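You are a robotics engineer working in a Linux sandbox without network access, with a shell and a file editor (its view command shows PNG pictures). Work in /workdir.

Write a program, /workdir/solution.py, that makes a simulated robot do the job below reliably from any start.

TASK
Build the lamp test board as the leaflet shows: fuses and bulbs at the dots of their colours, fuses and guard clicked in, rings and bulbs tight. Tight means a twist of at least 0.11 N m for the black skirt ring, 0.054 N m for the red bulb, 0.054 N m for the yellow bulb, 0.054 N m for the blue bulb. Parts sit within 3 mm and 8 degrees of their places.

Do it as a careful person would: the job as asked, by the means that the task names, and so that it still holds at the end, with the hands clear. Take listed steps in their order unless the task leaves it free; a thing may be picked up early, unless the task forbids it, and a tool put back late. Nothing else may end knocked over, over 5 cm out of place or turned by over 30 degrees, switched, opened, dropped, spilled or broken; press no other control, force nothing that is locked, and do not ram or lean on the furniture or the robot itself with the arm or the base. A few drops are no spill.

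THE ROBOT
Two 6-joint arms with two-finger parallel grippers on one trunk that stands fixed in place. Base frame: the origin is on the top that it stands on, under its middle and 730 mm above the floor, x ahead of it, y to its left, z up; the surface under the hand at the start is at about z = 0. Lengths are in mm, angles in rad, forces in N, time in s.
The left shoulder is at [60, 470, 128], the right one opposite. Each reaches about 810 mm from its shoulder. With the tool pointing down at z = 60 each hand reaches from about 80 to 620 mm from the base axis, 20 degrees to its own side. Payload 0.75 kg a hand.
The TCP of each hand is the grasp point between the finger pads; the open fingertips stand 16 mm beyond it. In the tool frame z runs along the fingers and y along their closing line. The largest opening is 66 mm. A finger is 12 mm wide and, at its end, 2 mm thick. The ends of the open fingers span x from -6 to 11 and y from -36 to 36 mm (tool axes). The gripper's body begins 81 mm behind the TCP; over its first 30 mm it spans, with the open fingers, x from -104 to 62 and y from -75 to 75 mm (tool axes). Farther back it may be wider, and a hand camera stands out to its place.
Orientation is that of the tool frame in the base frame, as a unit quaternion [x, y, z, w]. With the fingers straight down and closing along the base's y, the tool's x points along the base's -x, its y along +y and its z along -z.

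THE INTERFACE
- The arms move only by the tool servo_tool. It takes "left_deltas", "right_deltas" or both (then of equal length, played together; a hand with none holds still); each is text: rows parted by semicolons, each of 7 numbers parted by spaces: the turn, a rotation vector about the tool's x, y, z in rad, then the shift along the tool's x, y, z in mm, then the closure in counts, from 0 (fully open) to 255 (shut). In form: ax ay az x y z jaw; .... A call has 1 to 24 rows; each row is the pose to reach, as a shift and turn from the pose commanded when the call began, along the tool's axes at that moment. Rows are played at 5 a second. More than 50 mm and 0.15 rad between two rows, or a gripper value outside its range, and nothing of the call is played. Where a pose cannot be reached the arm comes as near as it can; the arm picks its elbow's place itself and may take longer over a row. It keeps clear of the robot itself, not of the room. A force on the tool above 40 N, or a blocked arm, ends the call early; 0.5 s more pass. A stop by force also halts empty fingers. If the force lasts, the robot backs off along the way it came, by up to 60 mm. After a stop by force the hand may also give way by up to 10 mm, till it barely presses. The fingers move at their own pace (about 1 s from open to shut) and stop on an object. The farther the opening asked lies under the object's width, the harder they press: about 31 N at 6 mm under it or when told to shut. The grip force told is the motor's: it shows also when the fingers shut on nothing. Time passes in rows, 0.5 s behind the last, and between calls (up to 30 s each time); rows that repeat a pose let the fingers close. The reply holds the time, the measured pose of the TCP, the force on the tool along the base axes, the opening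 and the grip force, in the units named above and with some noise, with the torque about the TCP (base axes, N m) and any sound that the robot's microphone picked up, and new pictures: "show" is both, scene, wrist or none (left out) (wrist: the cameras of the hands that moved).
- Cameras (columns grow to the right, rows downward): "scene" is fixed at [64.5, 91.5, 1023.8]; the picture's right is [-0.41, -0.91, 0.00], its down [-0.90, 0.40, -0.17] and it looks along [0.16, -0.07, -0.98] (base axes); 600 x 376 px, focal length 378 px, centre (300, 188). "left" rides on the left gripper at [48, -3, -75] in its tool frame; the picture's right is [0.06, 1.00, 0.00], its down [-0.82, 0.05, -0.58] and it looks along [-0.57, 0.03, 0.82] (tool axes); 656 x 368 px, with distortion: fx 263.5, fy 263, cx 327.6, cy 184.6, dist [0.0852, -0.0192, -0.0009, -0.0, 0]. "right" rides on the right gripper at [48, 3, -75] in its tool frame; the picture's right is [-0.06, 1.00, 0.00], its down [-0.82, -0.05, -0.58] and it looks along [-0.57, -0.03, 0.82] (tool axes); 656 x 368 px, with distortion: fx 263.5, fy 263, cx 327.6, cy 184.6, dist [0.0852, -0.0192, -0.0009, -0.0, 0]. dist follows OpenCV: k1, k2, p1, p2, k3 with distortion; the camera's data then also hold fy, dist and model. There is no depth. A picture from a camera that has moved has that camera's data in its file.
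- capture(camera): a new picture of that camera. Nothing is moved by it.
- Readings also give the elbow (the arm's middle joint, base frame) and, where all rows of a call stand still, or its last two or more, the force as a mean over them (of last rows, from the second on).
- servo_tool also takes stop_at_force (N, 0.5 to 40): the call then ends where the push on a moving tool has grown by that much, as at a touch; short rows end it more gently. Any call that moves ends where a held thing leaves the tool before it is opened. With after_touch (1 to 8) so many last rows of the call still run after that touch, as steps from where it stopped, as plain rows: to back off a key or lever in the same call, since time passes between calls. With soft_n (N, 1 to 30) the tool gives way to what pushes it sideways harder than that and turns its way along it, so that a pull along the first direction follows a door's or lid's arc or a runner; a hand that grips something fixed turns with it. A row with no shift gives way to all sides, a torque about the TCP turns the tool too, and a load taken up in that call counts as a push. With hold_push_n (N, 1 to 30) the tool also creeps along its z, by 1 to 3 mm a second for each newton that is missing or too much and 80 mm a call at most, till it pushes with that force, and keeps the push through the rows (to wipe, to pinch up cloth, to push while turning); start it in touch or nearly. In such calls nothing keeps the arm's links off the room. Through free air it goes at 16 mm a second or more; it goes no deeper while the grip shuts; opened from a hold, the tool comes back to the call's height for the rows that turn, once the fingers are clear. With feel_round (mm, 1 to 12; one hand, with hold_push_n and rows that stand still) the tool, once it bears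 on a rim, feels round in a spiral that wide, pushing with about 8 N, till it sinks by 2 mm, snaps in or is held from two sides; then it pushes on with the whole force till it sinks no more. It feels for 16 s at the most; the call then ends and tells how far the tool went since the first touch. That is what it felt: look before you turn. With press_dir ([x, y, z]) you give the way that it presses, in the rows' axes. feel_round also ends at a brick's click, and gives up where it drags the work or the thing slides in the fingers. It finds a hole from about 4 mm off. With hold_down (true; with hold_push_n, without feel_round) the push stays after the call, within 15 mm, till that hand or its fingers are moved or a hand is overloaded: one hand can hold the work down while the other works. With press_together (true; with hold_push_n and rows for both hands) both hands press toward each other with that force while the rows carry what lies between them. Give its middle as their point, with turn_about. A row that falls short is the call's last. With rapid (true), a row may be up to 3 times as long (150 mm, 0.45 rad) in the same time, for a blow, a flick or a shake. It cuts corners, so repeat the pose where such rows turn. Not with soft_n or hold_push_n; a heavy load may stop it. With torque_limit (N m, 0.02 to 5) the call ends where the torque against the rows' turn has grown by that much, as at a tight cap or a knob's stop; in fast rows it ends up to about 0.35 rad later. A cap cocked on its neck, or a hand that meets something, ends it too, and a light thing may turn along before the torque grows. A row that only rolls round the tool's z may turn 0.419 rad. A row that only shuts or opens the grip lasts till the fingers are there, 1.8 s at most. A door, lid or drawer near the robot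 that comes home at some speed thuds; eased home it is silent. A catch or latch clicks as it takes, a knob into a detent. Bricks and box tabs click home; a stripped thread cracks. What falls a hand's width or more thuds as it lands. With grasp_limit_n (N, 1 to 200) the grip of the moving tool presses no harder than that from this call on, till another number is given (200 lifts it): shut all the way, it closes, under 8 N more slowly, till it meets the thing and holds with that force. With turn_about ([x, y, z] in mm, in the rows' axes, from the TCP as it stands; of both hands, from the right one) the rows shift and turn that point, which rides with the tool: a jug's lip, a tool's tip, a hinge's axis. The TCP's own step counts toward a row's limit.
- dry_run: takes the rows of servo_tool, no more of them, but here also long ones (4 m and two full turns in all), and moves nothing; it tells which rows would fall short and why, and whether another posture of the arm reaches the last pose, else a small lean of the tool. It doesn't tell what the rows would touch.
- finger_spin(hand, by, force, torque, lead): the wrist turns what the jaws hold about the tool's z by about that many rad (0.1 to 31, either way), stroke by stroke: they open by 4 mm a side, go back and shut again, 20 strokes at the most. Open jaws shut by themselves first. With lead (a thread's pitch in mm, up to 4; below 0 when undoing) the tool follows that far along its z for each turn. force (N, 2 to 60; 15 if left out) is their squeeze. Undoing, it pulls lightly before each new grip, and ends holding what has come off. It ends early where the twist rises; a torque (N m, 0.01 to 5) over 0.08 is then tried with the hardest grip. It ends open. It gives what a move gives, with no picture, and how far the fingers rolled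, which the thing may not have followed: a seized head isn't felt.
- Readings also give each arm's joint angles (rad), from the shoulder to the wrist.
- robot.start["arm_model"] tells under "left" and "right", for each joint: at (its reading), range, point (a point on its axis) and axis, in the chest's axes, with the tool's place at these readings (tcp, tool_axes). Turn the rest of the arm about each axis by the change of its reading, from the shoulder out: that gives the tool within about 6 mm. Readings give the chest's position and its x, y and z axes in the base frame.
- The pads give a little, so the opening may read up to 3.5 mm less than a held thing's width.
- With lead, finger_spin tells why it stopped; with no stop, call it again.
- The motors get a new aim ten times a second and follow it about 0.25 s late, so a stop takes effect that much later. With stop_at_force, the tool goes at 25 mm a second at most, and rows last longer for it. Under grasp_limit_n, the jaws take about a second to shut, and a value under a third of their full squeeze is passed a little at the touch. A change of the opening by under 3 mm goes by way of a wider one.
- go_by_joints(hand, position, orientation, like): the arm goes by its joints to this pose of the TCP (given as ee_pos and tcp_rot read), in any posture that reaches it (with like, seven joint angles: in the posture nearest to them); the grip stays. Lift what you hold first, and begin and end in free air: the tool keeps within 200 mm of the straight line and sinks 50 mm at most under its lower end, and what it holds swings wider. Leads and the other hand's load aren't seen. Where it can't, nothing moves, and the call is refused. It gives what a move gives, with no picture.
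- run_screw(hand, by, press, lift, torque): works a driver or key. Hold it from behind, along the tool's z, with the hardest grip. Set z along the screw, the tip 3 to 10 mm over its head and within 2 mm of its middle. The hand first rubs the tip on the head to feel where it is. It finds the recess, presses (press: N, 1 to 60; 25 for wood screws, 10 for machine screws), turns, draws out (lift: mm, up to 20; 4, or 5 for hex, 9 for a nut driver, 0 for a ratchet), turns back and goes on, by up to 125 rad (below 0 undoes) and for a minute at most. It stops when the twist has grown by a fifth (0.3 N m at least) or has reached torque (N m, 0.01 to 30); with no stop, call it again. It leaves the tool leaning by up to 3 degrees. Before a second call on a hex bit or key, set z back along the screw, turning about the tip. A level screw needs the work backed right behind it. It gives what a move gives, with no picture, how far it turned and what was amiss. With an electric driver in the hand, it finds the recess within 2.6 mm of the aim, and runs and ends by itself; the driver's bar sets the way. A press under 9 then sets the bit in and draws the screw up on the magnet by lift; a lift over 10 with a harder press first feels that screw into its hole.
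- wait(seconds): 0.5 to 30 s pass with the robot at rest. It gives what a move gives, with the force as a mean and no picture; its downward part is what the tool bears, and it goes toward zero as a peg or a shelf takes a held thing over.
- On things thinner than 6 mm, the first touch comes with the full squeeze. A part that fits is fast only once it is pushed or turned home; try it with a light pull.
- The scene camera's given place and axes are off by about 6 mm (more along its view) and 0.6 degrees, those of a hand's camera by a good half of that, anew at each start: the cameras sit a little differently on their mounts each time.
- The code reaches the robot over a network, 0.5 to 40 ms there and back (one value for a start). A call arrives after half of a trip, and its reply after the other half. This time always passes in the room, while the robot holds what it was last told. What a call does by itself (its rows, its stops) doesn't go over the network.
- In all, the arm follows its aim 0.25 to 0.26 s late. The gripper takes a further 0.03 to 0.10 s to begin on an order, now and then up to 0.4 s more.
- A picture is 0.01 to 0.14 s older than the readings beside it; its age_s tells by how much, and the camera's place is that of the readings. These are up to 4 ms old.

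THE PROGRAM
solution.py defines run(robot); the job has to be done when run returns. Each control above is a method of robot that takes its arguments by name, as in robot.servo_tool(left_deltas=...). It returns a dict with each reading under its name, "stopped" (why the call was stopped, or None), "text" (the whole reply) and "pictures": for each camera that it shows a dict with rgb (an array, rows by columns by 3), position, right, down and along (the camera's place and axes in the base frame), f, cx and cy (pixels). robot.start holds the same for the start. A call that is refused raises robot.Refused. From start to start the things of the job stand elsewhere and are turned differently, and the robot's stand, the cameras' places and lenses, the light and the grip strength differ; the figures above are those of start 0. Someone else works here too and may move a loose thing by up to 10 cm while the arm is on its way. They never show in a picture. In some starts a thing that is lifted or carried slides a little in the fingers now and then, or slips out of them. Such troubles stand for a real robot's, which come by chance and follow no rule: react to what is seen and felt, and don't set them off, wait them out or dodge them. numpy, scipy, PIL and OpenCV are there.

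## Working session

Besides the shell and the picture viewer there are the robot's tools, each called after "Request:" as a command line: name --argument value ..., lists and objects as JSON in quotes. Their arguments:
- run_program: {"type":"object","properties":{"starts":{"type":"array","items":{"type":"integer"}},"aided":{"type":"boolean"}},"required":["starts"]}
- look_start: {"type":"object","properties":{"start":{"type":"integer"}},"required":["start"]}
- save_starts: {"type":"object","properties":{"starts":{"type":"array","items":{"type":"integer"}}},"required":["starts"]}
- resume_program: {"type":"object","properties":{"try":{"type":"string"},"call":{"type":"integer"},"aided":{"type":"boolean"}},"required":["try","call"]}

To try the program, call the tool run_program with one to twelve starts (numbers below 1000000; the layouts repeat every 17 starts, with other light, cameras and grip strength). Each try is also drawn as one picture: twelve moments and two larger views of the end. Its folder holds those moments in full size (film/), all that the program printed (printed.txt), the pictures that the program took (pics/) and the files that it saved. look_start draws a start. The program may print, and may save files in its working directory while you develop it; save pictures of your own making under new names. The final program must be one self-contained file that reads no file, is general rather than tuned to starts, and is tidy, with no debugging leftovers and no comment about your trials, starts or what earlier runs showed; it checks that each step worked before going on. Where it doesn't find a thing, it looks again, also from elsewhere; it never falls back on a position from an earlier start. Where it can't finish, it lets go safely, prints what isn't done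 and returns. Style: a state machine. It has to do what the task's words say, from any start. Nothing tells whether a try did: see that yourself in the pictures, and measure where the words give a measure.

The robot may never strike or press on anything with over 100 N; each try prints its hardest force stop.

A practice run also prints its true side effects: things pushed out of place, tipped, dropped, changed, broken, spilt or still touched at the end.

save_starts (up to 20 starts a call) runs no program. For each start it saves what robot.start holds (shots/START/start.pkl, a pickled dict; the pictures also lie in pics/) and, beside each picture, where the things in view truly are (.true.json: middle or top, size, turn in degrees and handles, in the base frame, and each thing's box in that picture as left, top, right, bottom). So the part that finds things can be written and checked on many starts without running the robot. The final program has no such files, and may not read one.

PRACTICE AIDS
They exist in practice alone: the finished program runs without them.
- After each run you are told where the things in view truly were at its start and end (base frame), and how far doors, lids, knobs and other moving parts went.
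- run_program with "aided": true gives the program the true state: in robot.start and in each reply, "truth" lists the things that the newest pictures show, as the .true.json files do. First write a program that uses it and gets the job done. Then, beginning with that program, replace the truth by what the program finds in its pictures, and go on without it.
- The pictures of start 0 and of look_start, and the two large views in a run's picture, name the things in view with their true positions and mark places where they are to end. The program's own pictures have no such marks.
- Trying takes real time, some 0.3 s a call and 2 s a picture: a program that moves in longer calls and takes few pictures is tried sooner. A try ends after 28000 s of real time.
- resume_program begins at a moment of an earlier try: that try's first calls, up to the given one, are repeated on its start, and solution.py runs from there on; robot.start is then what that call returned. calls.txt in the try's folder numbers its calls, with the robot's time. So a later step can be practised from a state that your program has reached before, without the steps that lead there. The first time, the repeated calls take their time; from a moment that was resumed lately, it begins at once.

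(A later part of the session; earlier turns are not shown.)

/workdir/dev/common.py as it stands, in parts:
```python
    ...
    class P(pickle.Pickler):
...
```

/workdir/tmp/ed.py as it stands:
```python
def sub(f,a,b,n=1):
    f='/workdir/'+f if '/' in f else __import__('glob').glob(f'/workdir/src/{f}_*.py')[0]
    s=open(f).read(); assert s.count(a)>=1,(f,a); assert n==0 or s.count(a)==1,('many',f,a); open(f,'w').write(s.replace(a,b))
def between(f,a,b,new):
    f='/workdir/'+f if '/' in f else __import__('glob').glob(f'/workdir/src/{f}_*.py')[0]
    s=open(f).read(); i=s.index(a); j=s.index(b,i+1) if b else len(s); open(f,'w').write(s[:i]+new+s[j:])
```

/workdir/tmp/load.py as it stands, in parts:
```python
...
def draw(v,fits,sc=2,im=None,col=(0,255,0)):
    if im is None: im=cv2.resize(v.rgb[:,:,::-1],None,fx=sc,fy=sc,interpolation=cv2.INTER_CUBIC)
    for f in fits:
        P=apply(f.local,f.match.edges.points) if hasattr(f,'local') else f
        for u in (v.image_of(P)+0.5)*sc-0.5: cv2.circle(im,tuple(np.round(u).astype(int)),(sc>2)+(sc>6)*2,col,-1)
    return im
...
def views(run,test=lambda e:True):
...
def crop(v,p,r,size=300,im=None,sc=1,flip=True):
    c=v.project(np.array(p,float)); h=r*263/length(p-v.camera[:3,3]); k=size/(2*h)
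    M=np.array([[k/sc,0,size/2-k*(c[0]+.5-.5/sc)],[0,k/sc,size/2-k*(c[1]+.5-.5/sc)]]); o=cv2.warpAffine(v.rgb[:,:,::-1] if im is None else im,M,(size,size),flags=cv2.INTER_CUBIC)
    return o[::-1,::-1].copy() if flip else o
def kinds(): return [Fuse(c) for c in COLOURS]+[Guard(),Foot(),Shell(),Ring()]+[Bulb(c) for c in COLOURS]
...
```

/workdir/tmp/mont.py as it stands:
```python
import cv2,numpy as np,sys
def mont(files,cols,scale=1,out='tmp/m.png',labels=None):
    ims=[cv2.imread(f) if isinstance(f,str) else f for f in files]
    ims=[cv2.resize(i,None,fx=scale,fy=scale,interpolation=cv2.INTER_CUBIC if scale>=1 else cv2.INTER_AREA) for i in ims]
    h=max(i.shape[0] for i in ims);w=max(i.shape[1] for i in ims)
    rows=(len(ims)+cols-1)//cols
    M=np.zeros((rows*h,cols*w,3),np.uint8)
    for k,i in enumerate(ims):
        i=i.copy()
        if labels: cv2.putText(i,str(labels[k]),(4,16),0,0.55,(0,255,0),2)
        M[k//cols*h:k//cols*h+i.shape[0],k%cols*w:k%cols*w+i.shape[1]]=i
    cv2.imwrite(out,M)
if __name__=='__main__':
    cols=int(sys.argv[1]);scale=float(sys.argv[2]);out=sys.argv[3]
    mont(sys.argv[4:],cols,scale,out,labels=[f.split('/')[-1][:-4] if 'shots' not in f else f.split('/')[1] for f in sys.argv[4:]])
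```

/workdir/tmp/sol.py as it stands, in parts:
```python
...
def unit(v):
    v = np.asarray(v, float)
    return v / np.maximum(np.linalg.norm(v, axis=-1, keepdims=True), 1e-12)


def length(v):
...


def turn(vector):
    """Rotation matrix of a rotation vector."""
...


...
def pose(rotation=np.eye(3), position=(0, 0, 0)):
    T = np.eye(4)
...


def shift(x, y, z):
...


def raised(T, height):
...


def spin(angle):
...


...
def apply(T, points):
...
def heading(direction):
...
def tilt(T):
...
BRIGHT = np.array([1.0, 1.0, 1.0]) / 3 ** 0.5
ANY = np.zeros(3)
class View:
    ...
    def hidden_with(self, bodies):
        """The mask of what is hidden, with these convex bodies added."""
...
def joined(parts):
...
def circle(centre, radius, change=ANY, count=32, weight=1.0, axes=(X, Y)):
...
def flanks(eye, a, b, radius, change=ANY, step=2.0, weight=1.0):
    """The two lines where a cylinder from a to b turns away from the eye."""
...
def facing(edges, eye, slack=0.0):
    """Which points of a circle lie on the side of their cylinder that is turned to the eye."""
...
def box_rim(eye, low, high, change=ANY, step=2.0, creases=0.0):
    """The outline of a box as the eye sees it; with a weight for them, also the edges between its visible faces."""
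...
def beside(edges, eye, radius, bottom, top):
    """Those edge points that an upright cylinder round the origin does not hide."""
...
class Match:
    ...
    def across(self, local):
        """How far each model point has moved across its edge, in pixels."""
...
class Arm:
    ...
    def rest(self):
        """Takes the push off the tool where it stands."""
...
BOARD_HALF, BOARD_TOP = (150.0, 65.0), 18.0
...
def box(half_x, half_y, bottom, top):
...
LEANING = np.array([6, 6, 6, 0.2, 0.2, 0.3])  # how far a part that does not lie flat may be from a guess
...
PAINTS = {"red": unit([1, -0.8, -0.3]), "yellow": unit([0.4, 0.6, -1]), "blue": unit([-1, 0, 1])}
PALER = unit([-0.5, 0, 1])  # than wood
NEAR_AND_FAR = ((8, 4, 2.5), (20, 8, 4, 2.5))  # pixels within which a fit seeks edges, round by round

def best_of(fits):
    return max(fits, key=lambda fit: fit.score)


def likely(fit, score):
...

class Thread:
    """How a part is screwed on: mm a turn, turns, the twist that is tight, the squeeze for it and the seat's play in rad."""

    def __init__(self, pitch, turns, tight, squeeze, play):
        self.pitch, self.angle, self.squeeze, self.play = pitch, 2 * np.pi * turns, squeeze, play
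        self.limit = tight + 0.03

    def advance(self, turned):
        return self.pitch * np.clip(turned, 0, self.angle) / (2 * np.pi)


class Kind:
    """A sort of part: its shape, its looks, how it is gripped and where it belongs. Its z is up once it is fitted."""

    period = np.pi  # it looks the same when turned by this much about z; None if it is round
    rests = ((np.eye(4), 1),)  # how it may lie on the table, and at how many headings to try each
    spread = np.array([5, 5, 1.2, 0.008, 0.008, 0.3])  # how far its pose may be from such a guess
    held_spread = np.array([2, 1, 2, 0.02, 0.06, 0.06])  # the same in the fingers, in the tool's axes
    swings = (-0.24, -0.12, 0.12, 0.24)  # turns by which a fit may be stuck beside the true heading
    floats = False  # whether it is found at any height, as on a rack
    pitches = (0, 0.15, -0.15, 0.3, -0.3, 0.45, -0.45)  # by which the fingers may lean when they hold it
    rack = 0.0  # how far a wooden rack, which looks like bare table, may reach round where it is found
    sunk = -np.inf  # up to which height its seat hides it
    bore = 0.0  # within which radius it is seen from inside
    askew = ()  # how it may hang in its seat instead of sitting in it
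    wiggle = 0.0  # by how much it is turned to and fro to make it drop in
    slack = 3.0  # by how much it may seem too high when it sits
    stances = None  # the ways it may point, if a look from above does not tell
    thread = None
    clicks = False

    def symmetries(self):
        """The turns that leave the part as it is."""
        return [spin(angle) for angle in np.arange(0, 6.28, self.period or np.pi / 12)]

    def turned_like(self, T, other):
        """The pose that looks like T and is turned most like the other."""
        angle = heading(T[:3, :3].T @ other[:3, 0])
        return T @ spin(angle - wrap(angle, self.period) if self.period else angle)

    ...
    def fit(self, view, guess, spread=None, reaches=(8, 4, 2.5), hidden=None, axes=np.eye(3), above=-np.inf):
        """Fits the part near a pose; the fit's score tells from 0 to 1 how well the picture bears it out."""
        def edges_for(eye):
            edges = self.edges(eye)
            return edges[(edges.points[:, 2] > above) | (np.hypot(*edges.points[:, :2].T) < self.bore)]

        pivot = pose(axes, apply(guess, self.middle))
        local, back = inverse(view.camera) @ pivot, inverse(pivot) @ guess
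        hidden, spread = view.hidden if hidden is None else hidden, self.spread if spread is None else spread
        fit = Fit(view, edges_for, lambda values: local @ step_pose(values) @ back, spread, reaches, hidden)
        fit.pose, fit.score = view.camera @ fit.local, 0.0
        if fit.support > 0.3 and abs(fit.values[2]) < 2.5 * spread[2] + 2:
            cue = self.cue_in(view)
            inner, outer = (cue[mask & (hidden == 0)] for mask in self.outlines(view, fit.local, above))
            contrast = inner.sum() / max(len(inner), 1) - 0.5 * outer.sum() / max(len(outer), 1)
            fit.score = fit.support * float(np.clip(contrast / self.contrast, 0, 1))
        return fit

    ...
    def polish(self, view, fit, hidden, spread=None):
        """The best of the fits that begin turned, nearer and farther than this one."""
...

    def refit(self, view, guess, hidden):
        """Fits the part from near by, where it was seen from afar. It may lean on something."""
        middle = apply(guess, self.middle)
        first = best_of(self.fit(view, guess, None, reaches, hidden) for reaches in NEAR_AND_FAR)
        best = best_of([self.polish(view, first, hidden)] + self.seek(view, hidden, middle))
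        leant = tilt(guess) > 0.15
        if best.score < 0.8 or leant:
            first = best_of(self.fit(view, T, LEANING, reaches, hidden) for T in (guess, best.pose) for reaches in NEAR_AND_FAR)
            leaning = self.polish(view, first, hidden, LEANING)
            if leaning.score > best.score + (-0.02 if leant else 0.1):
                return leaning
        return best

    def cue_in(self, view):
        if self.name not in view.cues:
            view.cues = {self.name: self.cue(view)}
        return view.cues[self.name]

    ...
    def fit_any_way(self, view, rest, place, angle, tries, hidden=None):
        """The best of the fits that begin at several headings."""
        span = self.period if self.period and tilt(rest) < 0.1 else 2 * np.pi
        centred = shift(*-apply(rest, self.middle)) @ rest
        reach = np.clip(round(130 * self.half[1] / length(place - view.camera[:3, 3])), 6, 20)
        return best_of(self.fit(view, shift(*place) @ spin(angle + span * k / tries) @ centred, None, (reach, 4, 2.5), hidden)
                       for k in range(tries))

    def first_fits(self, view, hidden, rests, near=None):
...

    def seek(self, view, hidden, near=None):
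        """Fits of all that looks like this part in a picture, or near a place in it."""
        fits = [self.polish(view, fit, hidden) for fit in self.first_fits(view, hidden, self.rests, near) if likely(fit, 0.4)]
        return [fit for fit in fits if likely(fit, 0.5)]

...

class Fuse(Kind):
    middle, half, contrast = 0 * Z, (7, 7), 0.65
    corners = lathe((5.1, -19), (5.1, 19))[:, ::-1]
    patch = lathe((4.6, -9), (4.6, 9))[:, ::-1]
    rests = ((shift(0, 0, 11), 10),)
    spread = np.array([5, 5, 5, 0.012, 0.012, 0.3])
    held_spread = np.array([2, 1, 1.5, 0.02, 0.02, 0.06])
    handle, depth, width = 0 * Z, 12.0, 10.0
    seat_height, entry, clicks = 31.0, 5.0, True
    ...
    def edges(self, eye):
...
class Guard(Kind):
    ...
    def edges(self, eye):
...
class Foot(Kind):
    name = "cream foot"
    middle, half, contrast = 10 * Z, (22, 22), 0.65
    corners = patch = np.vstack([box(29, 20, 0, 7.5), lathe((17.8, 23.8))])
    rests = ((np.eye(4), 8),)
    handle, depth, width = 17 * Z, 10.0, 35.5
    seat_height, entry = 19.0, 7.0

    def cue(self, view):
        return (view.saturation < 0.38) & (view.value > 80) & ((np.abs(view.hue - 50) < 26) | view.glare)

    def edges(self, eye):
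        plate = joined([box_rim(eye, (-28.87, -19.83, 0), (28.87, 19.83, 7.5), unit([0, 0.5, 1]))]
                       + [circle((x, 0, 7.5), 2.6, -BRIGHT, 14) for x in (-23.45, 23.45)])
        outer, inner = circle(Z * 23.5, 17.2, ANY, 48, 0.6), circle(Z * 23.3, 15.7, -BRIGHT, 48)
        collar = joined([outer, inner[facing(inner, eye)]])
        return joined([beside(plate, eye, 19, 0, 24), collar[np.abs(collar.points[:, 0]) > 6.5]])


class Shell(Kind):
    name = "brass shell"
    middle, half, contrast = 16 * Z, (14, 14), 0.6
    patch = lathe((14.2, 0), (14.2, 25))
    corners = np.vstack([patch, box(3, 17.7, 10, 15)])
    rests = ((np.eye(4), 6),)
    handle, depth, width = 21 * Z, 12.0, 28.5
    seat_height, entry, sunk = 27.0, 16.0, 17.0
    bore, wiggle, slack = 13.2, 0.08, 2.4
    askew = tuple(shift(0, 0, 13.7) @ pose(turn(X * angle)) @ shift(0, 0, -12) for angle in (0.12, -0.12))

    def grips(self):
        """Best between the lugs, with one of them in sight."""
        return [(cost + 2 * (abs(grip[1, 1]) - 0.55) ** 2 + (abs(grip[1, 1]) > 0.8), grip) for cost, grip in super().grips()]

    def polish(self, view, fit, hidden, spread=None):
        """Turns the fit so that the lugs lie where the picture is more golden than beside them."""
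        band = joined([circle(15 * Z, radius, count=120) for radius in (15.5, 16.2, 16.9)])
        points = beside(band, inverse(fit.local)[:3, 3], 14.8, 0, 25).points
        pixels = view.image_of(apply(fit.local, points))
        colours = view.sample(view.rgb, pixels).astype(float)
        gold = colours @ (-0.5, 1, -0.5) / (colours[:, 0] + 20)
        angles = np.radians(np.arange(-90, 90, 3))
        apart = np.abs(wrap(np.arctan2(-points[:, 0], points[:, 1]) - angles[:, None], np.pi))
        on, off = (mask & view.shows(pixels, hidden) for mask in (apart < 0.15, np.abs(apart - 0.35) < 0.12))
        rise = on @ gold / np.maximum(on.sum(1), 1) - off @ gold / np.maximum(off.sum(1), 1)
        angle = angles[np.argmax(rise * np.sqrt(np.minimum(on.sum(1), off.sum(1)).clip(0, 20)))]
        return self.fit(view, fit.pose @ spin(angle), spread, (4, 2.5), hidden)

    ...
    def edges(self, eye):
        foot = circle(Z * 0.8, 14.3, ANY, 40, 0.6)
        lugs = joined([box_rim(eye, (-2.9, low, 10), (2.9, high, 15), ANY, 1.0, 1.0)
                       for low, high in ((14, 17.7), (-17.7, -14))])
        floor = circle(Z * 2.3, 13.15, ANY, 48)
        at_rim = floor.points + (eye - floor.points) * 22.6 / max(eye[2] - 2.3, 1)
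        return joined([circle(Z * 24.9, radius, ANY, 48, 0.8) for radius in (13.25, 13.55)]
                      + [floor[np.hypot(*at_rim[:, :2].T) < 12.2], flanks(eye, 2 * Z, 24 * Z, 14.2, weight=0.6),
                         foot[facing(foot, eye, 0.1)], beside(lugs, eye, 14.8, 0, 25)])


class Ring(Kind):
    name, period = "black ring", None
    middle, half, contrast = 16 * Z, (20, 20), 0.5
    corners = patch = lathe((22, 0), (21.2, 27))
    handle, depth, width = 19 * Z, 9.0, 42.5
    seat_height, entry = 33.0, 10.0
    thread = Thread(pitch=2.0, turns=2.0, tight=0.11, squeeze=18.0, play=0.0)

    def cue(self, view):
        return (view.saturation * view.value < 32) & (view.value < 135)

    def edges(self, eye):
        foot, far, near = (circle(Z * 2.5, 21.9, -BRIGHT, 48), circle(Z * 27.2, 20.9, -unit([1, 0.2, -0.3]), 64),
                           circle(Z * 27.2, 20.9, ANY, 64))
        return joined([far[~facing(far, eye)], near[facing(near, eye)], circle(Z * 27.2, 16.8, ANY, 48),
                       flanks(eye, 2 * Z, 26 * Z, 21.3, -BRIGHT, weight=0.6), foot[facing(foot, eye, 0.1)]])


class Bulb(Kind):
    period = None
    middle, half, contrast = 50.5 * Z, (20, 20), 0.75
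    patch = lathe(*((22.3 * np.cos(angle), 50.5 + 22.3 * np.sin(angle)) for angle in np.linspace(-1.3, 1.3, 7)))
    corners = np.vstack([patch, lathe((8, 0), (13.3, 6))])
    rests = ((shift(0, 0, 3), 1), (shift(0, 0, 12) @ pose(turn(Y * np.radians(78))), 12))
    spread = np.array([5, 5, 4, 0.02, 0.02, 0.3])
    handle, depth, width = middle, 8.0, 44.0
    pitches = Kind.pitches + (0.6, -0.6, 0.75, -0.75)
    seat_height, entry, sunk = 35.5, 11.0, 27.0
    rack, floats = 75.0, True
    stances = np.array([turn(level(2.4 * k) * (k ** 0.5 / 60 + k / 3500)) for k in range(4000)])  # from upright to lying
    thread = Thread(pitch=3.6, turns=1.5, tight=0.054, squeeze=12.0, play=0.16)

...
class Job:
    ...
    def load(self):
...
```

View /workdir/tmp/a.png

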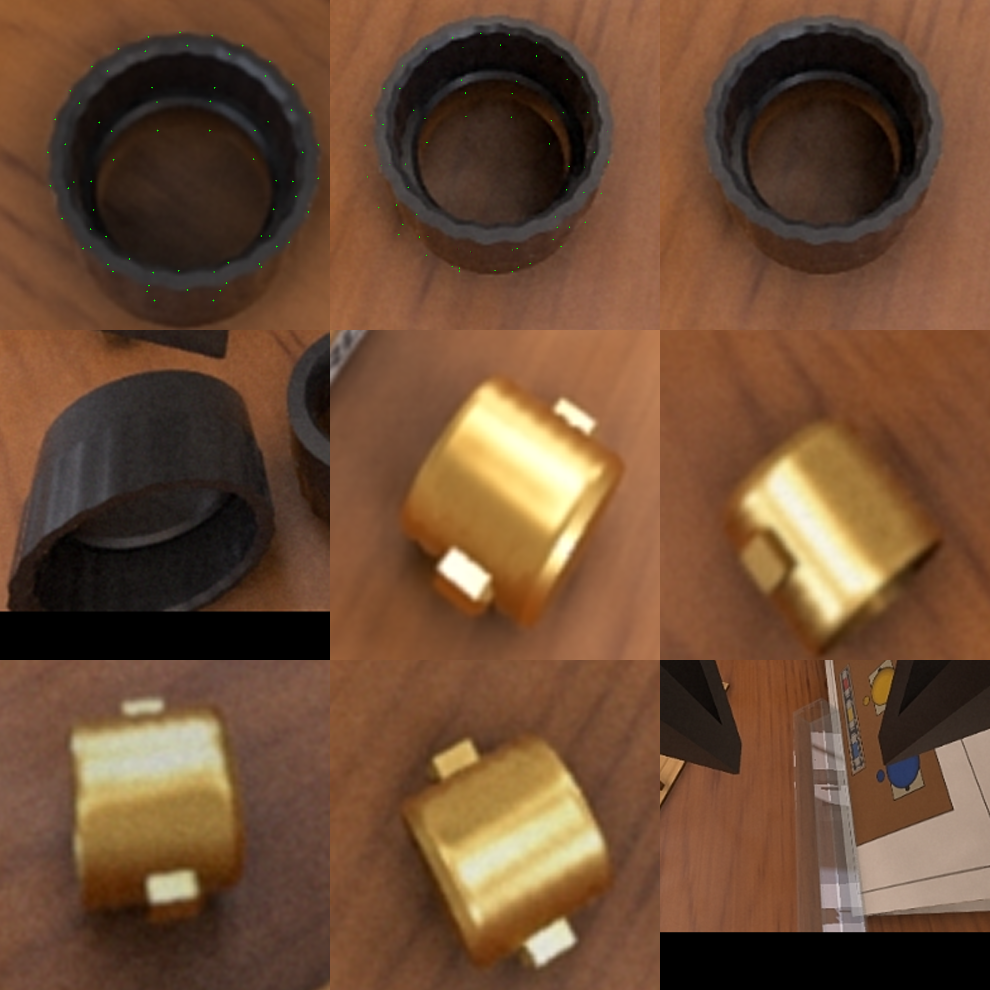

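```bash
cd /workdir; for x in 019_start39:170 025_start75:193 025_start39:230 028_start106:292 028_start108:323; do r=${x%:*}; n=${x#*:}; echo "== $x"; grep -B14 "^\[$n .*TROUBLE" runs/$r/log.txt | grep "PLAN\|closed\|-- \|>" | cut -c1-150 | tail -5; done; cat tmp/ed.py; cat tmp/mk.py; sed -n 1,118p src/b_view.py | grep -n "def hidden_with" -A14
```

```text
== 019_start39:170
[159 p38 263s] -- approach
[164 p39 272s] -- grasp
[168 p39 276s]   closed [ 1.03 -0.32 -1.26] w 34.80 26.40 F [-2.4 -0.2 -0.1] tw -0.06 lead [ 0. -0.  0. -1. -1.  2.]
[169 p39 278s] -- carry
[170 p39 278s]   > servo_tool stopped in row 2 (left hand): the held thing left the tool; the commanded pose is now the measured one
== 025_start75:193
[181 p41 334s] -- tamp
[192 p41 347s]   > servo_tool heard: snap
[193 p41 348s]   > servo_tool stopped in row 2 (right hand): the held thing left the tool; the commanded pose is now the measured one
== 025_start39:230
[220 p45 333s] -- approach
[224 p46 339s] -- grasp
[228 p46 343s]   closed [ 1.56 -1.02 -0.31] w 34.10 26.40 F [ 3.9 -1.1  0.7] tw 0.08 lead [-1. -0. -0.  2.  1. -2.]
[229 p46 345s] -- carry
[230 p46 346s]   > servo_tool stopped in row 1 (left hand): the held thing left the tool; the commanded pose is now the measured one
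== 028_start106:292
[279 p52 410s] -- approach
[284 p53 421s] -- grasp
[290 p53 427s]   closed [-1.64  0.74 -1.57] w 35.10 23.20 F [-3.2  3.2  0.2] tw 0.04 lead [ 0. -0.  3. -0.  2. -0.]
[291 p53 429s] -- carry
[292 p53 431s]   > servo_tool stopped in row 9 (left hand): the held thing left the tool; the commanded pose is now the measured one
== 028_start108:323
[314 p82 537s] PLAN cream foot at the yellow dot 1.49 left True [128.1 345.2   0.3   0.   -0.  -82.8] [181.8  83.1  19.    0.    0.  -84.8] [ -5.4   0
[314 p82 537s] -- approach
[318 p83 541s] -- grasp
[322 p83 546s]   closed [ 0.43 -1.32 -0.31] w 33.70 33.10 F [-1.7  0.6 -0.4] tw -0.01 lead [ 0. -1. -0.  0.  0. -0.]
[323 p83 548s]   > servo_tool stopped in row 5 (left hand): the held thing left the tool; the commanded pose is now the measured one
def sub(f,a,b,n=1):
    f='/workdir/'+f if '/' in f else __import__('glob').glob(f'/workdir/src/{f}_*.py')[0]
    s=open(f).read(); assert s.count(a)>=1,(f,a); assert n==0 or s.count(a)==1,('many',f,a); open(f,'w').write(s.replace(a,b))
def between(f,a,b,new):
    f='/workdir/'+f if '/' in f else __import__('glob').glob(f'/workdir/src/{f}_*.py')[0]
    s=open(f).read(); i=s.index(a); j=s.index(b,i+1) if b else len(s); open(f,'w').write(s[:i]+new+s[j:])
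# builds tmp/sol.py (dev lines on) for offline use
import glob,re
parts=[re.sub(r'^from [a-z]_\w+ import \*\n+','',open(f).read()) for f in sorted(glob.glob('/workdir/src/[a-z]_*.py'))]
s='\n\n'.join(p.rstrip('\n')+'\n' for p in parts)
s=re.sub(r'(?m)^(\s*)#D ',r'\1',s)
s+='''
QUIET=[False]
def log(*a):
    if not QUIET[0]: print(*[f'{x:.2f}' if isinstance(x,(float,np.floating)) else x for x in a])
def event(*a,**k): pass
def truth_error(*a,**k): return ''
'''
open('/workdir/tmp/sol.py','w').write(s)
92:    def hidden_with(self, bodies):
93-        """The mask of what is hidden, with these convex bodies added."""
94-        mask = self.hidden.copy()
95-        for body in bodies:
96-            self.cover(mask, apply(inverse(self.camera), body))
97-        return mask
98-
99-    def painted(self, colour):
100-        """The pixels of a red, yellow or blue paint."""
101-        middle, span, least = {"red": (-4, 13, 0.35), "yellow": (52, 14, 0.4), "blue": (225, 25, 0.2)}[colour]
102-        return (np.abs(wrap(self.hue - middle, 360)) < span) & (self.saturation > least) & (self.value > 55)
103-
104-    def wooden(self):
105-        return (np.abs(self.hue - 22) < 16) & (self.saturation > 0.27) & (self.value > 60)
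106-
```

```bash
cd /workdir/tmp; cat > e60.py <<'E'
from ed import *
# ---- models
sub('g','''class Thread:''','''def toppled(axis, degrees, height):
    return shift(0, 0, height) @ pose(turn(axis * np.radians(degrees)))


class Thread:''')
sub('g','''    spread = np.array([5, 5, 1.2, 0.008, 0.008, 0.3])  #''','''    spills = ()  # the same for the ways it may lie after a fall, from which it must be tipped back
    spread = np.array([5, 5, 1.2, 0.008, 0.008, 0.3])  #''')
sub('g','''def best_of(fits):
    return max(fits, key=lambda fit: fit.score)
''','''def best_of(fits):
    return max(fits, key=lambda fit: fit.score)
''')
sub('g','''        angle = heading(T[:3, :3].T @ other[:3, 0])
        return T @ spin(''','''        if self.lies(T) and self.two_faced and T[:3, 2] @ other[:3, 2] < 0 and abs(T[2, 2]) < 0.5:
            T = T @ shift(*self.waist) @ toppled(X, 180, 0) @ shift(*-self.waist)
        angle = heading(T[:3, :3].T @ other[:3, 0])
        return T @ spin(''')
sub('g','''    thread = None
    clicks = False
''','''    two_faced = False  # whether its ends look alike when it lies on its side
    thread = None
    clicks = False

    def lies(self, T):
        """Whether the part has toppled in this pose."""
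        return bool(self.spills) and tilt(T) > 0.7
''')
sub('g','''            fit.score = fit.support * float(np.clip(contrast / self.contrast, 0, 1))
''','''            fit.score = fit.support * float(np.clip(contrast / self.contrast, 0, 1)) * (1 - 0.07 * self.lies(fit.pose))
''')
between('g','    def refit(self','    def cue_in','''    def refit(self, view, guess, hidden, upset=False):
        """Fits the part from near by, where it was seen from afar. It may lean on something or, if upset, have toppled."""
        middle = apply(guess, self.middle)
        first = best_of(self.fit(view, guess, None, reaches, hidden) for reaches in NEAR_AND_FAR)
        best = best_of([self.polish(view, first, hidden)] + self.seek(view, hidden, middle, upset))
        leant = tilt(guess) > 0.15 and not self.lies(guess)
        if best.score < 0.8 or leant:
            first = best_of(self.fit(view, T, LEANING, reaches, hidden) for T in (guess, best.pose) for reaches in NEAR_AND_FAR)
            leaning = self.polish(view, first, hidden, LEANING)
            if leaning.score > best.score + (-0.02 if leant else 0.1):
                return leaning
        return best

''')
sub('g','span = self.period if self.period and tilt(rest) < 0.1 else 2 * np.pi','span = self.period if self.period and abs(rest[2, 2]) > 0.99 else 2 * np.pi')
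between('g','    def seek(self','class Fuse','''    def seek(self, view, hidden, near=None, upset=False):
        """Fits of all that looks like this part in a picture, or near a place in it."""
        fits = self.first_fits(view, hidden, self.rests + self.spills * upset, near)
        return [fit for fit in (self.polish(view, fit, hidden) for fit in fits if likely(fit, 0.4)) if likely(fit, 0.5)]

    def seek_fallen(self, view, hidden, upset):
        """The same for a part that may also lie on the base or lean on something."""
        rests = [(raised(rest, height), tries) for rest, tries in self.rests + self.spills * upset for height in (0, BOARD_TOP + 1)]
        fits = sorted((fit for fit in self.first_fits(view, hidden, rests) if likely(fit, 0.3)), key=lambda fit: -fit.score)
        return [fit for fit in (self.refit(view, fit.pose, hidden, upset) for fit in fits[:4]) if likely(fit, 0.5)]


''')
sub('g','''    rests = ((np.eye(4), 8),)
    handle, depth, width = 17 * Z, 10.0, 35.5
''','''    rests = ((np.eye(4), 8),)
    spills = ((toppled(X, 180, 23.8), 8), (toppled(X, 98, 20.9), 12), (toppled(Y, 124.5, 28.1), 12))
    handle, waist, depth, width = 17 * Z, 4 * Z, 10.0, 35.5
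''')
between('g','''        plate = joined([box_rim''','class Shell','''        plate = joined([box_rim(eye, (-28.87, -19.83, 0), (28.87, 19.83, 7.5), CREAM)]
                       + [circle((x, 0, 7.5 * (eye[2] > 0)), 2.6, -BRIGHT, 14) for x in (-23.45, 23.45) if abs(eye[2] - 4) > 30])
        outer, inner = circle(Z * 23.5, 17.2, ANY, 48, 0.6), circle(Z * 23.3, 15.7, -BRIGHT, 48)
        if eye[2] > 45:
            collar = joined([outer, inner[facing(inner, eye)]])
        else:
            collar = joined([outer[facing(outer, eye)], flanks(eye, 9 * Z, 23 * Z, 17.6, CREAM)])
            at_plate = collar.points + (eye - collar.points) * (collar.points[:, 2:] - 4) / np.maximum((collar.points - eye)[:, 2:], 1)
            collar = collar[np.any(np.abs(at_plate[:, :2]) > (31, 22), axis=1)]
        return joined([beside(plate, eye, 19, 0, 24), collar[np.abs(collar.points[:, 0]) > 6.5]])


''')
sub('g','''PALER = unit([-0.5, 0, 1])  # than wood''','''PALER, CREAM = unit([-0.5, 0, 1]), unit([0, 0.5, 1])  # against wood''')
sub('g','''    rests = ((np.eye(4), 6),)
    handle, depth, width = 21 * Z, 12.0, 28.5
''','''    rests = ((np.eye(4), 6),)
    spills, two_faced = ((toppled(X, 180, 25), 6), (toppled(Y, 90, 14.5), 16)), True
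    handle, waist, depth, width = 21 * Z, 12.5 * Z, 12.0, 28.5
''')
between('g','''        foot = circle(Z * 0.8, 14.3, ANY, 40, 0.6)''','class Ring','''        foot, lip = circle(Z * 0.8, 14.3, ANY, 40, 0.6), circle(Z * 24.6, 14.0, ANY, 40, 0.6)
        lugs = joined([box_rim(eye, (-2.9, low, 10), (2.9, high, 15), ANY, 1.0, 1.0)
                       for low, high in ((14, 17.7), (-17.7, -14))])
        mouth = [lip[facing(lip, eye, 0.1)]]
        if eye[2] > 45:
            floor = circle(Z * 2.3, 13.15, ANY, 48)
            at_rim = floor.points + (eye - floor.points) * 22.6 / (eye[2] - 2.3)
            mouth = [circle(Z * 24.9, radius, ANY, 48, 0.8) for radius in (13.25, 13.55)] + [floor[np.hypot(*at_rim[:, :2].T) < 12.2]]
        return joined(mouth + [flanks(eye, 2 * Z, 24 * Z, 14.2, weight=0.6), foot[facing(foot, eye, 0.1) | (eye[2] < -20)],
                               beside(lugs, eye, 14.8, 0, 25)])


''')
sub('g','''    handle, depth, width = 19 * Z, 9.0, 42.5
''','''    spills, two_faced = ((toppled(X, 180, 27.5), 1), (toppled(Y, 93, 22), 16)), True
    handle, waist, depth, width = 19 * Z, 14 * Z, 9.0, 42.5
''')
between('g','''        foot, far, near = (circle(Z * 2.5''','class Bulb','''        height, radius, bore, other_end = (27.2, 20.9, 16.8, (2.5 * Z, 21.9)) if eye[2] > 14 else (0.3, 21.7, 19.2, (26 * Z, 21.1))
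        far, near = (circle(height * Z, radius, change, 64) for change in (-unit([1, 0.2, -0.3]), ANY))
        face, foot = [far[~facing(far, eye)], circle(height * Z, bore, ANY, 48)], circle(*other_end, -BRIGHT, 48)
        return joined([near[facing(near, eye)], flanks(eye, 2 * Z, 26 * Z, 21.3, -BRIGHT, weight=0.6), foot[facing(foot, eye, 0.1)]]
                      + (face if abs(eye[2] - 14) > 25 else []))


''')
sub('g','''(shift(0, 0, 12) @ pose(turn(Y * np.radians(78))), 12)''','''(toppled(Y, 78, 12), 12)''')
E
python3 e60.py; cd ..; cat > tmp/tp.py <<'E'
# offline test of seek_fallen on toppled parts
from load import *
import time,collections
K={k.name.split()[-1]:k for k in kinds()}
D=pickle.load(open('tmp/top.pkl','rb')); D=[d for d in D if sys.argv[1] in d[2] and d[3][2]<60 and 120<d[6]<330]
for run in sorted({d[0] for d in D}):
    mine=[d for d in D if d[0]==run]; seen=set(); sel=[]
    for d in mine:
        key=(tuple((d[3]/20).round()),round(d[6]/12))
        if key not in seen: seen.add(key); sel.append(d)
    for v in views(run,lambda e:e['pic'] in [d[1] for d in sel]):
        for d in sel:
            if d[1]!=v.e['pic']: continue
            k=K[d[2].split()[-1]]; t0=time.time()
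            others=[np.array(t['centre'])+box(22,22,-14,14) for t in v.e['truth'] if t['name'].split()[-1] in('foot','shell','ring','bulb') and length(t['centre']-d[3])>30]
            fits=k.seek_fallen(v,v.hidden_with(others),True); f=best_of(fits) if fits else None
            c=lambda f:apply(f.pose,(k.corners.max(0)+k.corners.min(0))/2)-d[3]
            print(run[9:],d[1],f'{d[6]:.0f}mm true tilt {d[5]} yaw {d[4]:.0f} ->',f and f'{f.score:.2f} tilt {np.degrees(tilt(f.pose)):.0f} axis {np.degrees(heading(f.pose[:3,2])):.0f} err {c(f).round()}',f'{time.time()-t0:.0f}s',flush=True)
E
(python3 tmp/tp.py foot > tmp/o1.txt; python3 tmp/tp.py ring >> tmp/o1.txt) & sleep 2; python3 tmp/tp.py shell > tmp/o2.txt; wait; cat tmp/o1.txt tmp/o2.txt
```

```text
start38 32 280mm true tilt 173 yaw -90 -> 0.92 tilt 180 axis -58 err [ 2. -5. -2.] 6s
start38 36 284mm true tilt 98 yaw -91 -> 0.89 tilt 98 axis -2 err [ 1. -4.  0.] 5s
start38 49 199mm true tilt 173 yaw -90 -> 0.87 tilt 174 axis -4 err [ 2. -3. -1.] 3s
start38 50 258mm true tilt 173 yaw -90 -> None 1s
start38 51 197mm true tilt 173 yaw -90 -> 0.85 tilt 179 axis 32 err [ 2. -5. -2.] 4s
start38 52 177mm true tilt 173 yaw -90 -> 0.80 tilt 172 axis 4 err [ 4. -6. -4.] 3s
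start38 55 220mm true tilt 98 yaw -91 -> 0.87 tilt 98 axis -2 err [ 2. -5. -0.] 4s
start38 57 232mm true tilt 173 yaw -90 -> 0.87 tilt 175 axis -7 err [ 2. -3. -1.] 3s
start38 63 321mm true tilt 174 yaw -90 -> 0.80 tilt 180 axis -113 err [ 5. -5. -3.] 4s
start38 65 263mm true tilt 180 yaw -91 -> 0.93 tilt 180 axis -68 err [ 3. -5. -0.] 6s
start103 49 287mm true tilt 180 yaw -98 -> 0.83 tilt 180 axis -44 err [-6.  4. -4.] 7s
start103 50 192mm true tilt 180 yaw -98 -> 0.93 tilt 180 axis 90 err [-5.  2.  0.] 5s
start103 51 149mm true tilt 180 yaw -98 -> 0.93 tilt 180 axis 66 err [-5.  2. -1.] 5s
start103 54 295mm true tilt 180 yaw -98 -> 0.92 tilt 180 axis 124 err [-5.  2.  1.] 8s
start103 82 202mm true tilt 180 yaw -98 -> 0.92 tilt 180 axis 127 err [-5.  3.  0.] 5s
start103 83 152mm true tilt 180 yaw -98 -> 0.93 tilt 180 axis 90 err [-5.  3. -0.] 5s
start105 77 271mm true tilt 94 yaw 163 -> 0.66 tilt 92 axis 88 err [-328.  127.   18.] 3s
start105 78 129mm true tilt 94 yaw 163 -> 0.65 tilt 93 axis 74 err [-1.  1.  1.] 2s
start106 70 273mm true tilt 180 yaw 178 -> 0.81 tilt 180 axis -88 err [-1. -5. -0.] 2s
start106 71 190mm true tilt 180 yaw 178 -> 0.78 tilt 0 axis -124 err [-2. -6.  5.] 3s
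start106 72 149mm true tilt 180 yaw 178 -> 0.85 tilt 180 axis 34 err [-1. -5. -0.] 2s
start106 82 283mm true tilt 180 yaw 176 -> 0.81 tilt 12 axis -142 err [  4.  -1. -10.] 4s
start106 97 320mm true tilt 180 yaw 176 -> 0.73 tilt 1 axis -30 err [ 1. -5. -2.] 3s
start106 169 134mm true tilt 180 yaw -141 -> 0.64 tilt 0 axis -148 err [ 1. -3. -1.] 3s
start37 38 252mm true tilt 90 yaw 70 -> 0.76 tilt 91 axis 160 err [-3.  1. -2.] 7s
start37 42 266mm true tilt 90 yaw -94 -> 0.60 tilt 90 axis 178 err [-1.  4. 18.] 7s
start37 46 264mm true tilt 90 yaw 86 -> 0.58 tilt 90 axis -16 err [-4. -1. -0.] 7s
start37 47 194mm true tilt 90 yaw 86 -> 0.74 tilt 90 axis -4 err [-3.  0. -2.] 4s
start37 48 268mm true tilt 90 yaw 70 -> 0.74 tilt 180 axis 66 err [ -3.   9. -22.] 7s
start37 50 191mm true tilt 90 yaw 70 -> 0.58 tilt 90 axis -28 err [-16.  17. -19.] 5s
start37 54 181mm true tilt 90 yaw 70 -> None 6s
start37 55 223mm true tilt 90 yaw 70 -> 0.61 tilt 90 axis 8 err [ 111. -132.   -1.] 6s
start37 61 293mm true tilt 90 yaw 86 -> 0.64 tilt 93 axis -2 err [10. 14. 30.] 7s
start38 40 232mm true tilt 49 yaw -106 -> 0.66 tilt 178 axis 93 err [ -6.  -6. -23.] 6s
start38 42 242mm true tilt 90 yaw 20 -> 0.68 tilt 90 axis -70 err [ 1. -4. -1.] 7s
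start38 44 281mm true tilt 90 yaw 20 -> 0.81 tilt 28 axis -123 err [294. 116. -25.] 7s
start38 46 326mm true tilt 90 yaw 20 -> 0.64 tilt 90 axis -75 err [ 0. -3. -0.] 4s
start38 48 251mm true tilt 49 yaw -106 -> 0.76 tilt 90 axis -102 err [  4.  10. -30.] 6s
start38 53 167mm true tilt 49 yaw -106 -> 0.53 tilt 90 axis -179 err [173.  52. -32.] 5s
start38 56 239mm true tilt 50 yaw -106 -> 0.58 tilt 90 axis 179 err [ -3. -14. -32.] 5s
start38 63 310mm true tilt 50 yaw -106 -> 0.76 tilt 0 axis -104 err [100. -18. -17.] 6s
start38 65 290mm true tilt 50 yaw -106 -> 0.75 tilt 21 axis 140 err [330. -65. -36.] 6s
start104 69 294mm true tilt 90 yaw 157 -> 0.74 tilt 90 axis 68 err [-5.  1. -2.] 3s
start104 70 276mm true tilt 90 yaw 157 -> 0.75 tilt 91 axis 67 err [-6.  2. -1.] 7s
start104 75 195mm true tilt 90 yaw 157 -> 0.69 tilt 90 axis -115 err [-3. -2. -2.] 3s
start104 77 298mm true tilt 90 yaw 157 -> 0.63 tilt 0 axis 39 err [-2. -1. -3.] 3s
start104 94 199mm true tilt 90 yaw 157 -> 0.69 tilt 90 axis 68 err [-3. -1. -2.] 3s
start104 97 173mm true tilt 90 yaw 157 -> 0.68 tilt 90 axis 68 err [-3. -1. -2.] 3s
start104 98 270mm true tilt 90 yaw 157 -> 0.67 tilt 180 axis -78 err [-6.  1. -3.] 6s
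start104 145 313mm true tilt 90 yaw 157 -> 0.57 tilt 175 axis -15 err [154.  92.  -3.] 7s
start111 65 270mm true tilt 90 yaw -98 -> 0.61 tilt 90 axis 172 err [-4. -2. -0.] 6s
start111 68 253mm true tilt 90 yaw -98 -> 0.52 tilt 180 axis 14 err [-2. -3. -2.] 5s
start111 90 319mm true tilt 90 yaw -98 -> 0.77 tilt 89 axis -8 err [-2. -1.  4.] 7s
start111 92 202mm true tilt 90 yaw -98 -> 0.73 tilt 90 axis -8 err [-3. -2. -2.] 4s
start111 93 301mm true tilt 90 yaw -98 -> 0.68 tilt 90 axis 83 err [-4. -2. -0.] 7s
start111 119 182mm true tilt 90 yaw -98 -> None 5s
start111 120 280mm true tilt 90 yaw -98 -> 0.62 tilt 90 axis -3 err [-4. -2. -0.] 7s
start111 121 282mm true tilt 90 yaw -98 -> 0.61 tilt 90 axis -167 err [ 58. 126.  18.] 7s
start111 125 318mm true tilt 90 yaw -98 -> 0.73 tilt 90 axis -8 err [-2. -3. -1.] 7s
start112 57 259mm true tilt 90 yaw -2 -> 0.58 tilt 90 axis 176 err [-49. 170.  18.] 7s
start112 59 272mm true tilt 90 yaw -2 -> 0.75 tilt 90 axis -3 err [-53.  79.  -0.] 4s
start112 63 213mm true tilt 90 yaw -2 -> 0.57 tilt 0 axis -33 err [-3. -5. -2.] 4s
start112 64 287mm true tilt 90 yaw -2 -> 0.64 tilt 90 axis 139 err [141. 196.  -1.] 7s
start112 66 311mm true tilt 90 yaw -2 -> 0.65 tilt 180 axis -79 err [-57.  90.  -3.] 4s
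start112 78 326mm true tilt 90 yaw -2 -> 0.77 tilt 90 axis -93 err [-2. -5. -1.] 6s
start112 89 178mm true tilt 90 yaw -2 -> 0.69 tilt 92 axis -93 err [-2. -5. -5.] 5s
start112 97 300mm true tilt 90 yaw -2 -> 0.73 tilt 21 axis -107 err [135. 193.  -2.] 7s
start112 118 227mm true tilt 90 yaw -2 -> 0.72 tilt 90 axis 94 err [-4. -4. -0.] 4s
start113 62 278mm true tilt 90 yaw 154 -> 0.74 tilt 90 axis -117 err [-2.  2. -0.] 7s
start113 66 180mm true tilt 90 yaw 154 -> 0.59 tilt 90 axis 58 err [-3.  1. -1.] 6s
start113 125 204mm true tilt 90 yaw 154 -> 0.75 tilt 90 axis 65 err [-3.  2. -1.] 5s
start113 126 308mm true tilt 90 yaw 154 -> 0.74 tilt 90 axis 65 err [-3.  2. -1.] 7s
start113 127 299mm true tilt 90 yaw 154 -> 0.75 tilt 90 axis 64 err [-3.  1. -1.] 7s
```

```bash
cd /workdir; rm -f tmp/a.png; cat > tmp/r2.py <<'E'
from load import *
K={k.name.split()[-1]:k for k in kinds()}
ims=[]
def ov(run,pic,name,c,axis,spill,r):
    k=K[name]; v=next(views('runs/028_start'+run,lambda e:e['pic']==pic)); rest=k.spills[spill][0]; c=np.array(c,float)
    fs=[]
    for a in (0,180):
        T=shift(*c[:2],0)@spin(np.radians(axis+a))@shift(*-apply(rest,k.waist)*[1,1,0])@rest
        fs.append(k.polish(v,k.fit(v,T,None,(10,4,2.5)),v.hidden))
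    f=best_of(fs); print(run,pic,[f'{x.support:.2f}/{x.score:.2f}' for x in fs],apply(f.pose,k.waist))
    m=f.match; near=np.abs(m.offset-m.across(f.local)[:,None])<1; s=(m.strength*near).max(1); P=apply(f.local,m.edges.points)
    im=draw(v,[P[s>.15]],6); im=draw(v,[P[s<=.15]],6,im,(255,0,255)); ims.append(crop(v,c,r,330,im,6))
ov('111',119,'shell',(196,35,15),-8,1,28)
ov('112',89,'shell',(467,-298,15),-92,1,28)
ov('104',97,'shell',(53,-178,15),67,1,28)
ov('113',66,'shell',(108,-71,15),64,1,28)
ov('105',78,'ring',(215,-124,22),73,1,45)
ov('106',169,'ring',(153,5,14),0,0,32)
cv2.imwrite('tmp/a.png',np.vstack([np.hstack(ims[i:i+3]) for i in range(0,len(ims),3)]))
E
python3 tmp/r2.py
```

```text
111 119 ['0.59/0.55', '0.52/0.49'] [196.84  35.16  13.91]
112 89 ['0.60/0.56', '0.51/0.47'] [ 465.65 -298.74   13.85]
104 97 ['0.72/0.67', '0.55/0.51'] [  53.36 -178.48   13.6 ]
113 66 ['0.77/0.72', '0.75/0.70'] [107.64 -71.39  13.74]
105 78 ['0.72/0.67', '0.50/0.47'] [ 214.74 -124.14   22.87]
106 169 ['0.92/0.85', '0.92/0.85'] [153.4    4.36  14.53]
```

View /workdir/tmp/a.png

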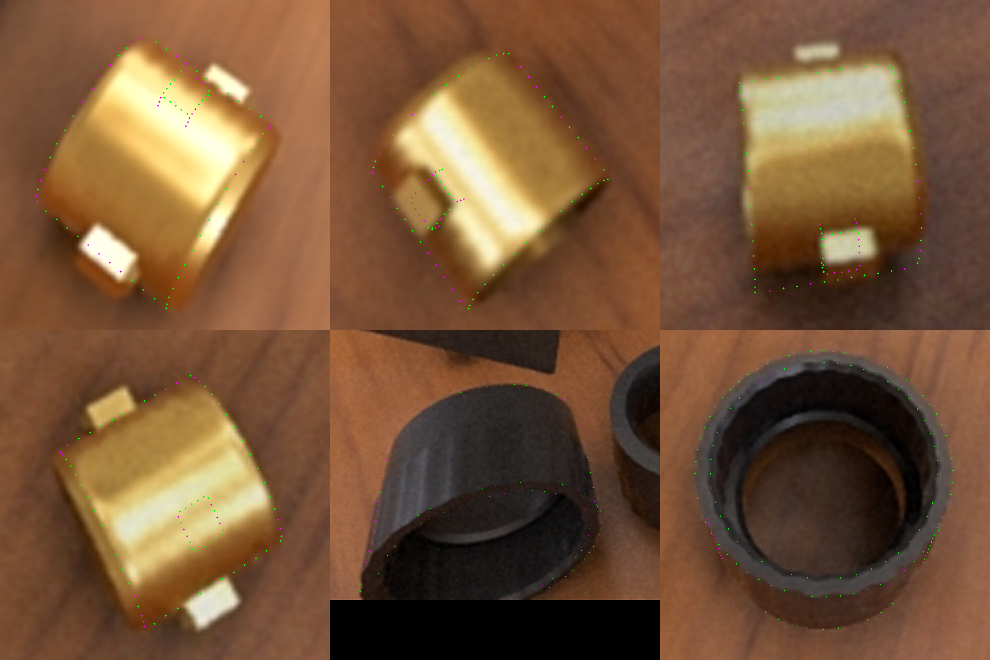

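```bash
cd /workdir/tmp; cat > e61.py <<'E'
from ed import *
sub('g',''' * (1 - 0.07 * self.lies(fit.pose))''',''' * (1 - self.doubt_on_head * (tilt(fit.pose) > 2.5))''')
sub('g','''    two_faced = False  # whether its ends look alike when it lies on its side
''','''    two_faced = False  # whether its ends look much alike
    doubt_on_head = 0.0  # by how much a fit on its head counts less, since its plain end matches the other one too
''')
sub('g','''        if self.lies(T) and self.two_faced and T[:3, 2] @ other[:3, 2] < 0 and abs(T[2, 2]) < 0.5:
            T = T @ shift(*self.waist) @ toppled(X, 180, 0) @ shift(*-self.waist)
''','''        if self.two_faced and abs(T[2, 2]) < 0.5 and T[:3, 2] @ other[:3, 2] < -0.3:
            T = self.end_for_end(T)
''')
sub('g','''    def symmetries(self):
        """The turns''','''    def end_for_end(self, T):
        return T @ toppled(X, 180, 2 * self.waist[2])

    def symmetries(self):
        """The turns''')
sub('g','''        leant = tilt(guess) > 0.15 and''','''        if upset and self.two_faced:
            best = best_of([best, self.polish(view, self.fit(view, self.end_for_end(best.pose), hidden=hidden), hidden)])
        leant = tilt(guess) > 0.15 and''')
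sub('g','''(toppled(Y, 90, 14.5), 16)), True
''','''(toppled(Y, 90, 14.5), 16)), True
    doubt_on_head = 0.07
''')
sub('g','''        """Turns the fit so that the lugs lie where the picture is more golden than beside them."""
''','''        """Turns the fit so that the lugs lie where the picture is more golden than beside them, or rolls it on its side."""
        if abs(fit.pose[2, 2]) < 0.5:
            return best_of(self.fit(view, fit.pose @ spin(angle), spread, (5, 2.5), hidden) for angle in np.linspace(-0.75, 0.75, 9))
''')
E
python3 e61.py; cd ..; rm -f tmp/a.png; python3 tmp/r2.py
```

```text
111 119 ['0.71/0.71', '0.63/0.63'] [196.21  35.06  13.84]
112 89 ['0.69/0.69', '0.68/0.68'] [ 465.67 -298.75   14.14]
104 97 ['0.76/0.76', '0.77/0.77'] [  53.85 -178.57   13.87]
113 66 ['0.77/0.77', '0.76/0.76'] [108.17 -69.51  14.73]
105 78 ['0.72/0.72', '0.50/0.50'] [ 214.74 -124.14   22.87]
106 169 ['0.92/0.92', '0.92/0.92'] [153.4    4.36  14.53]
```

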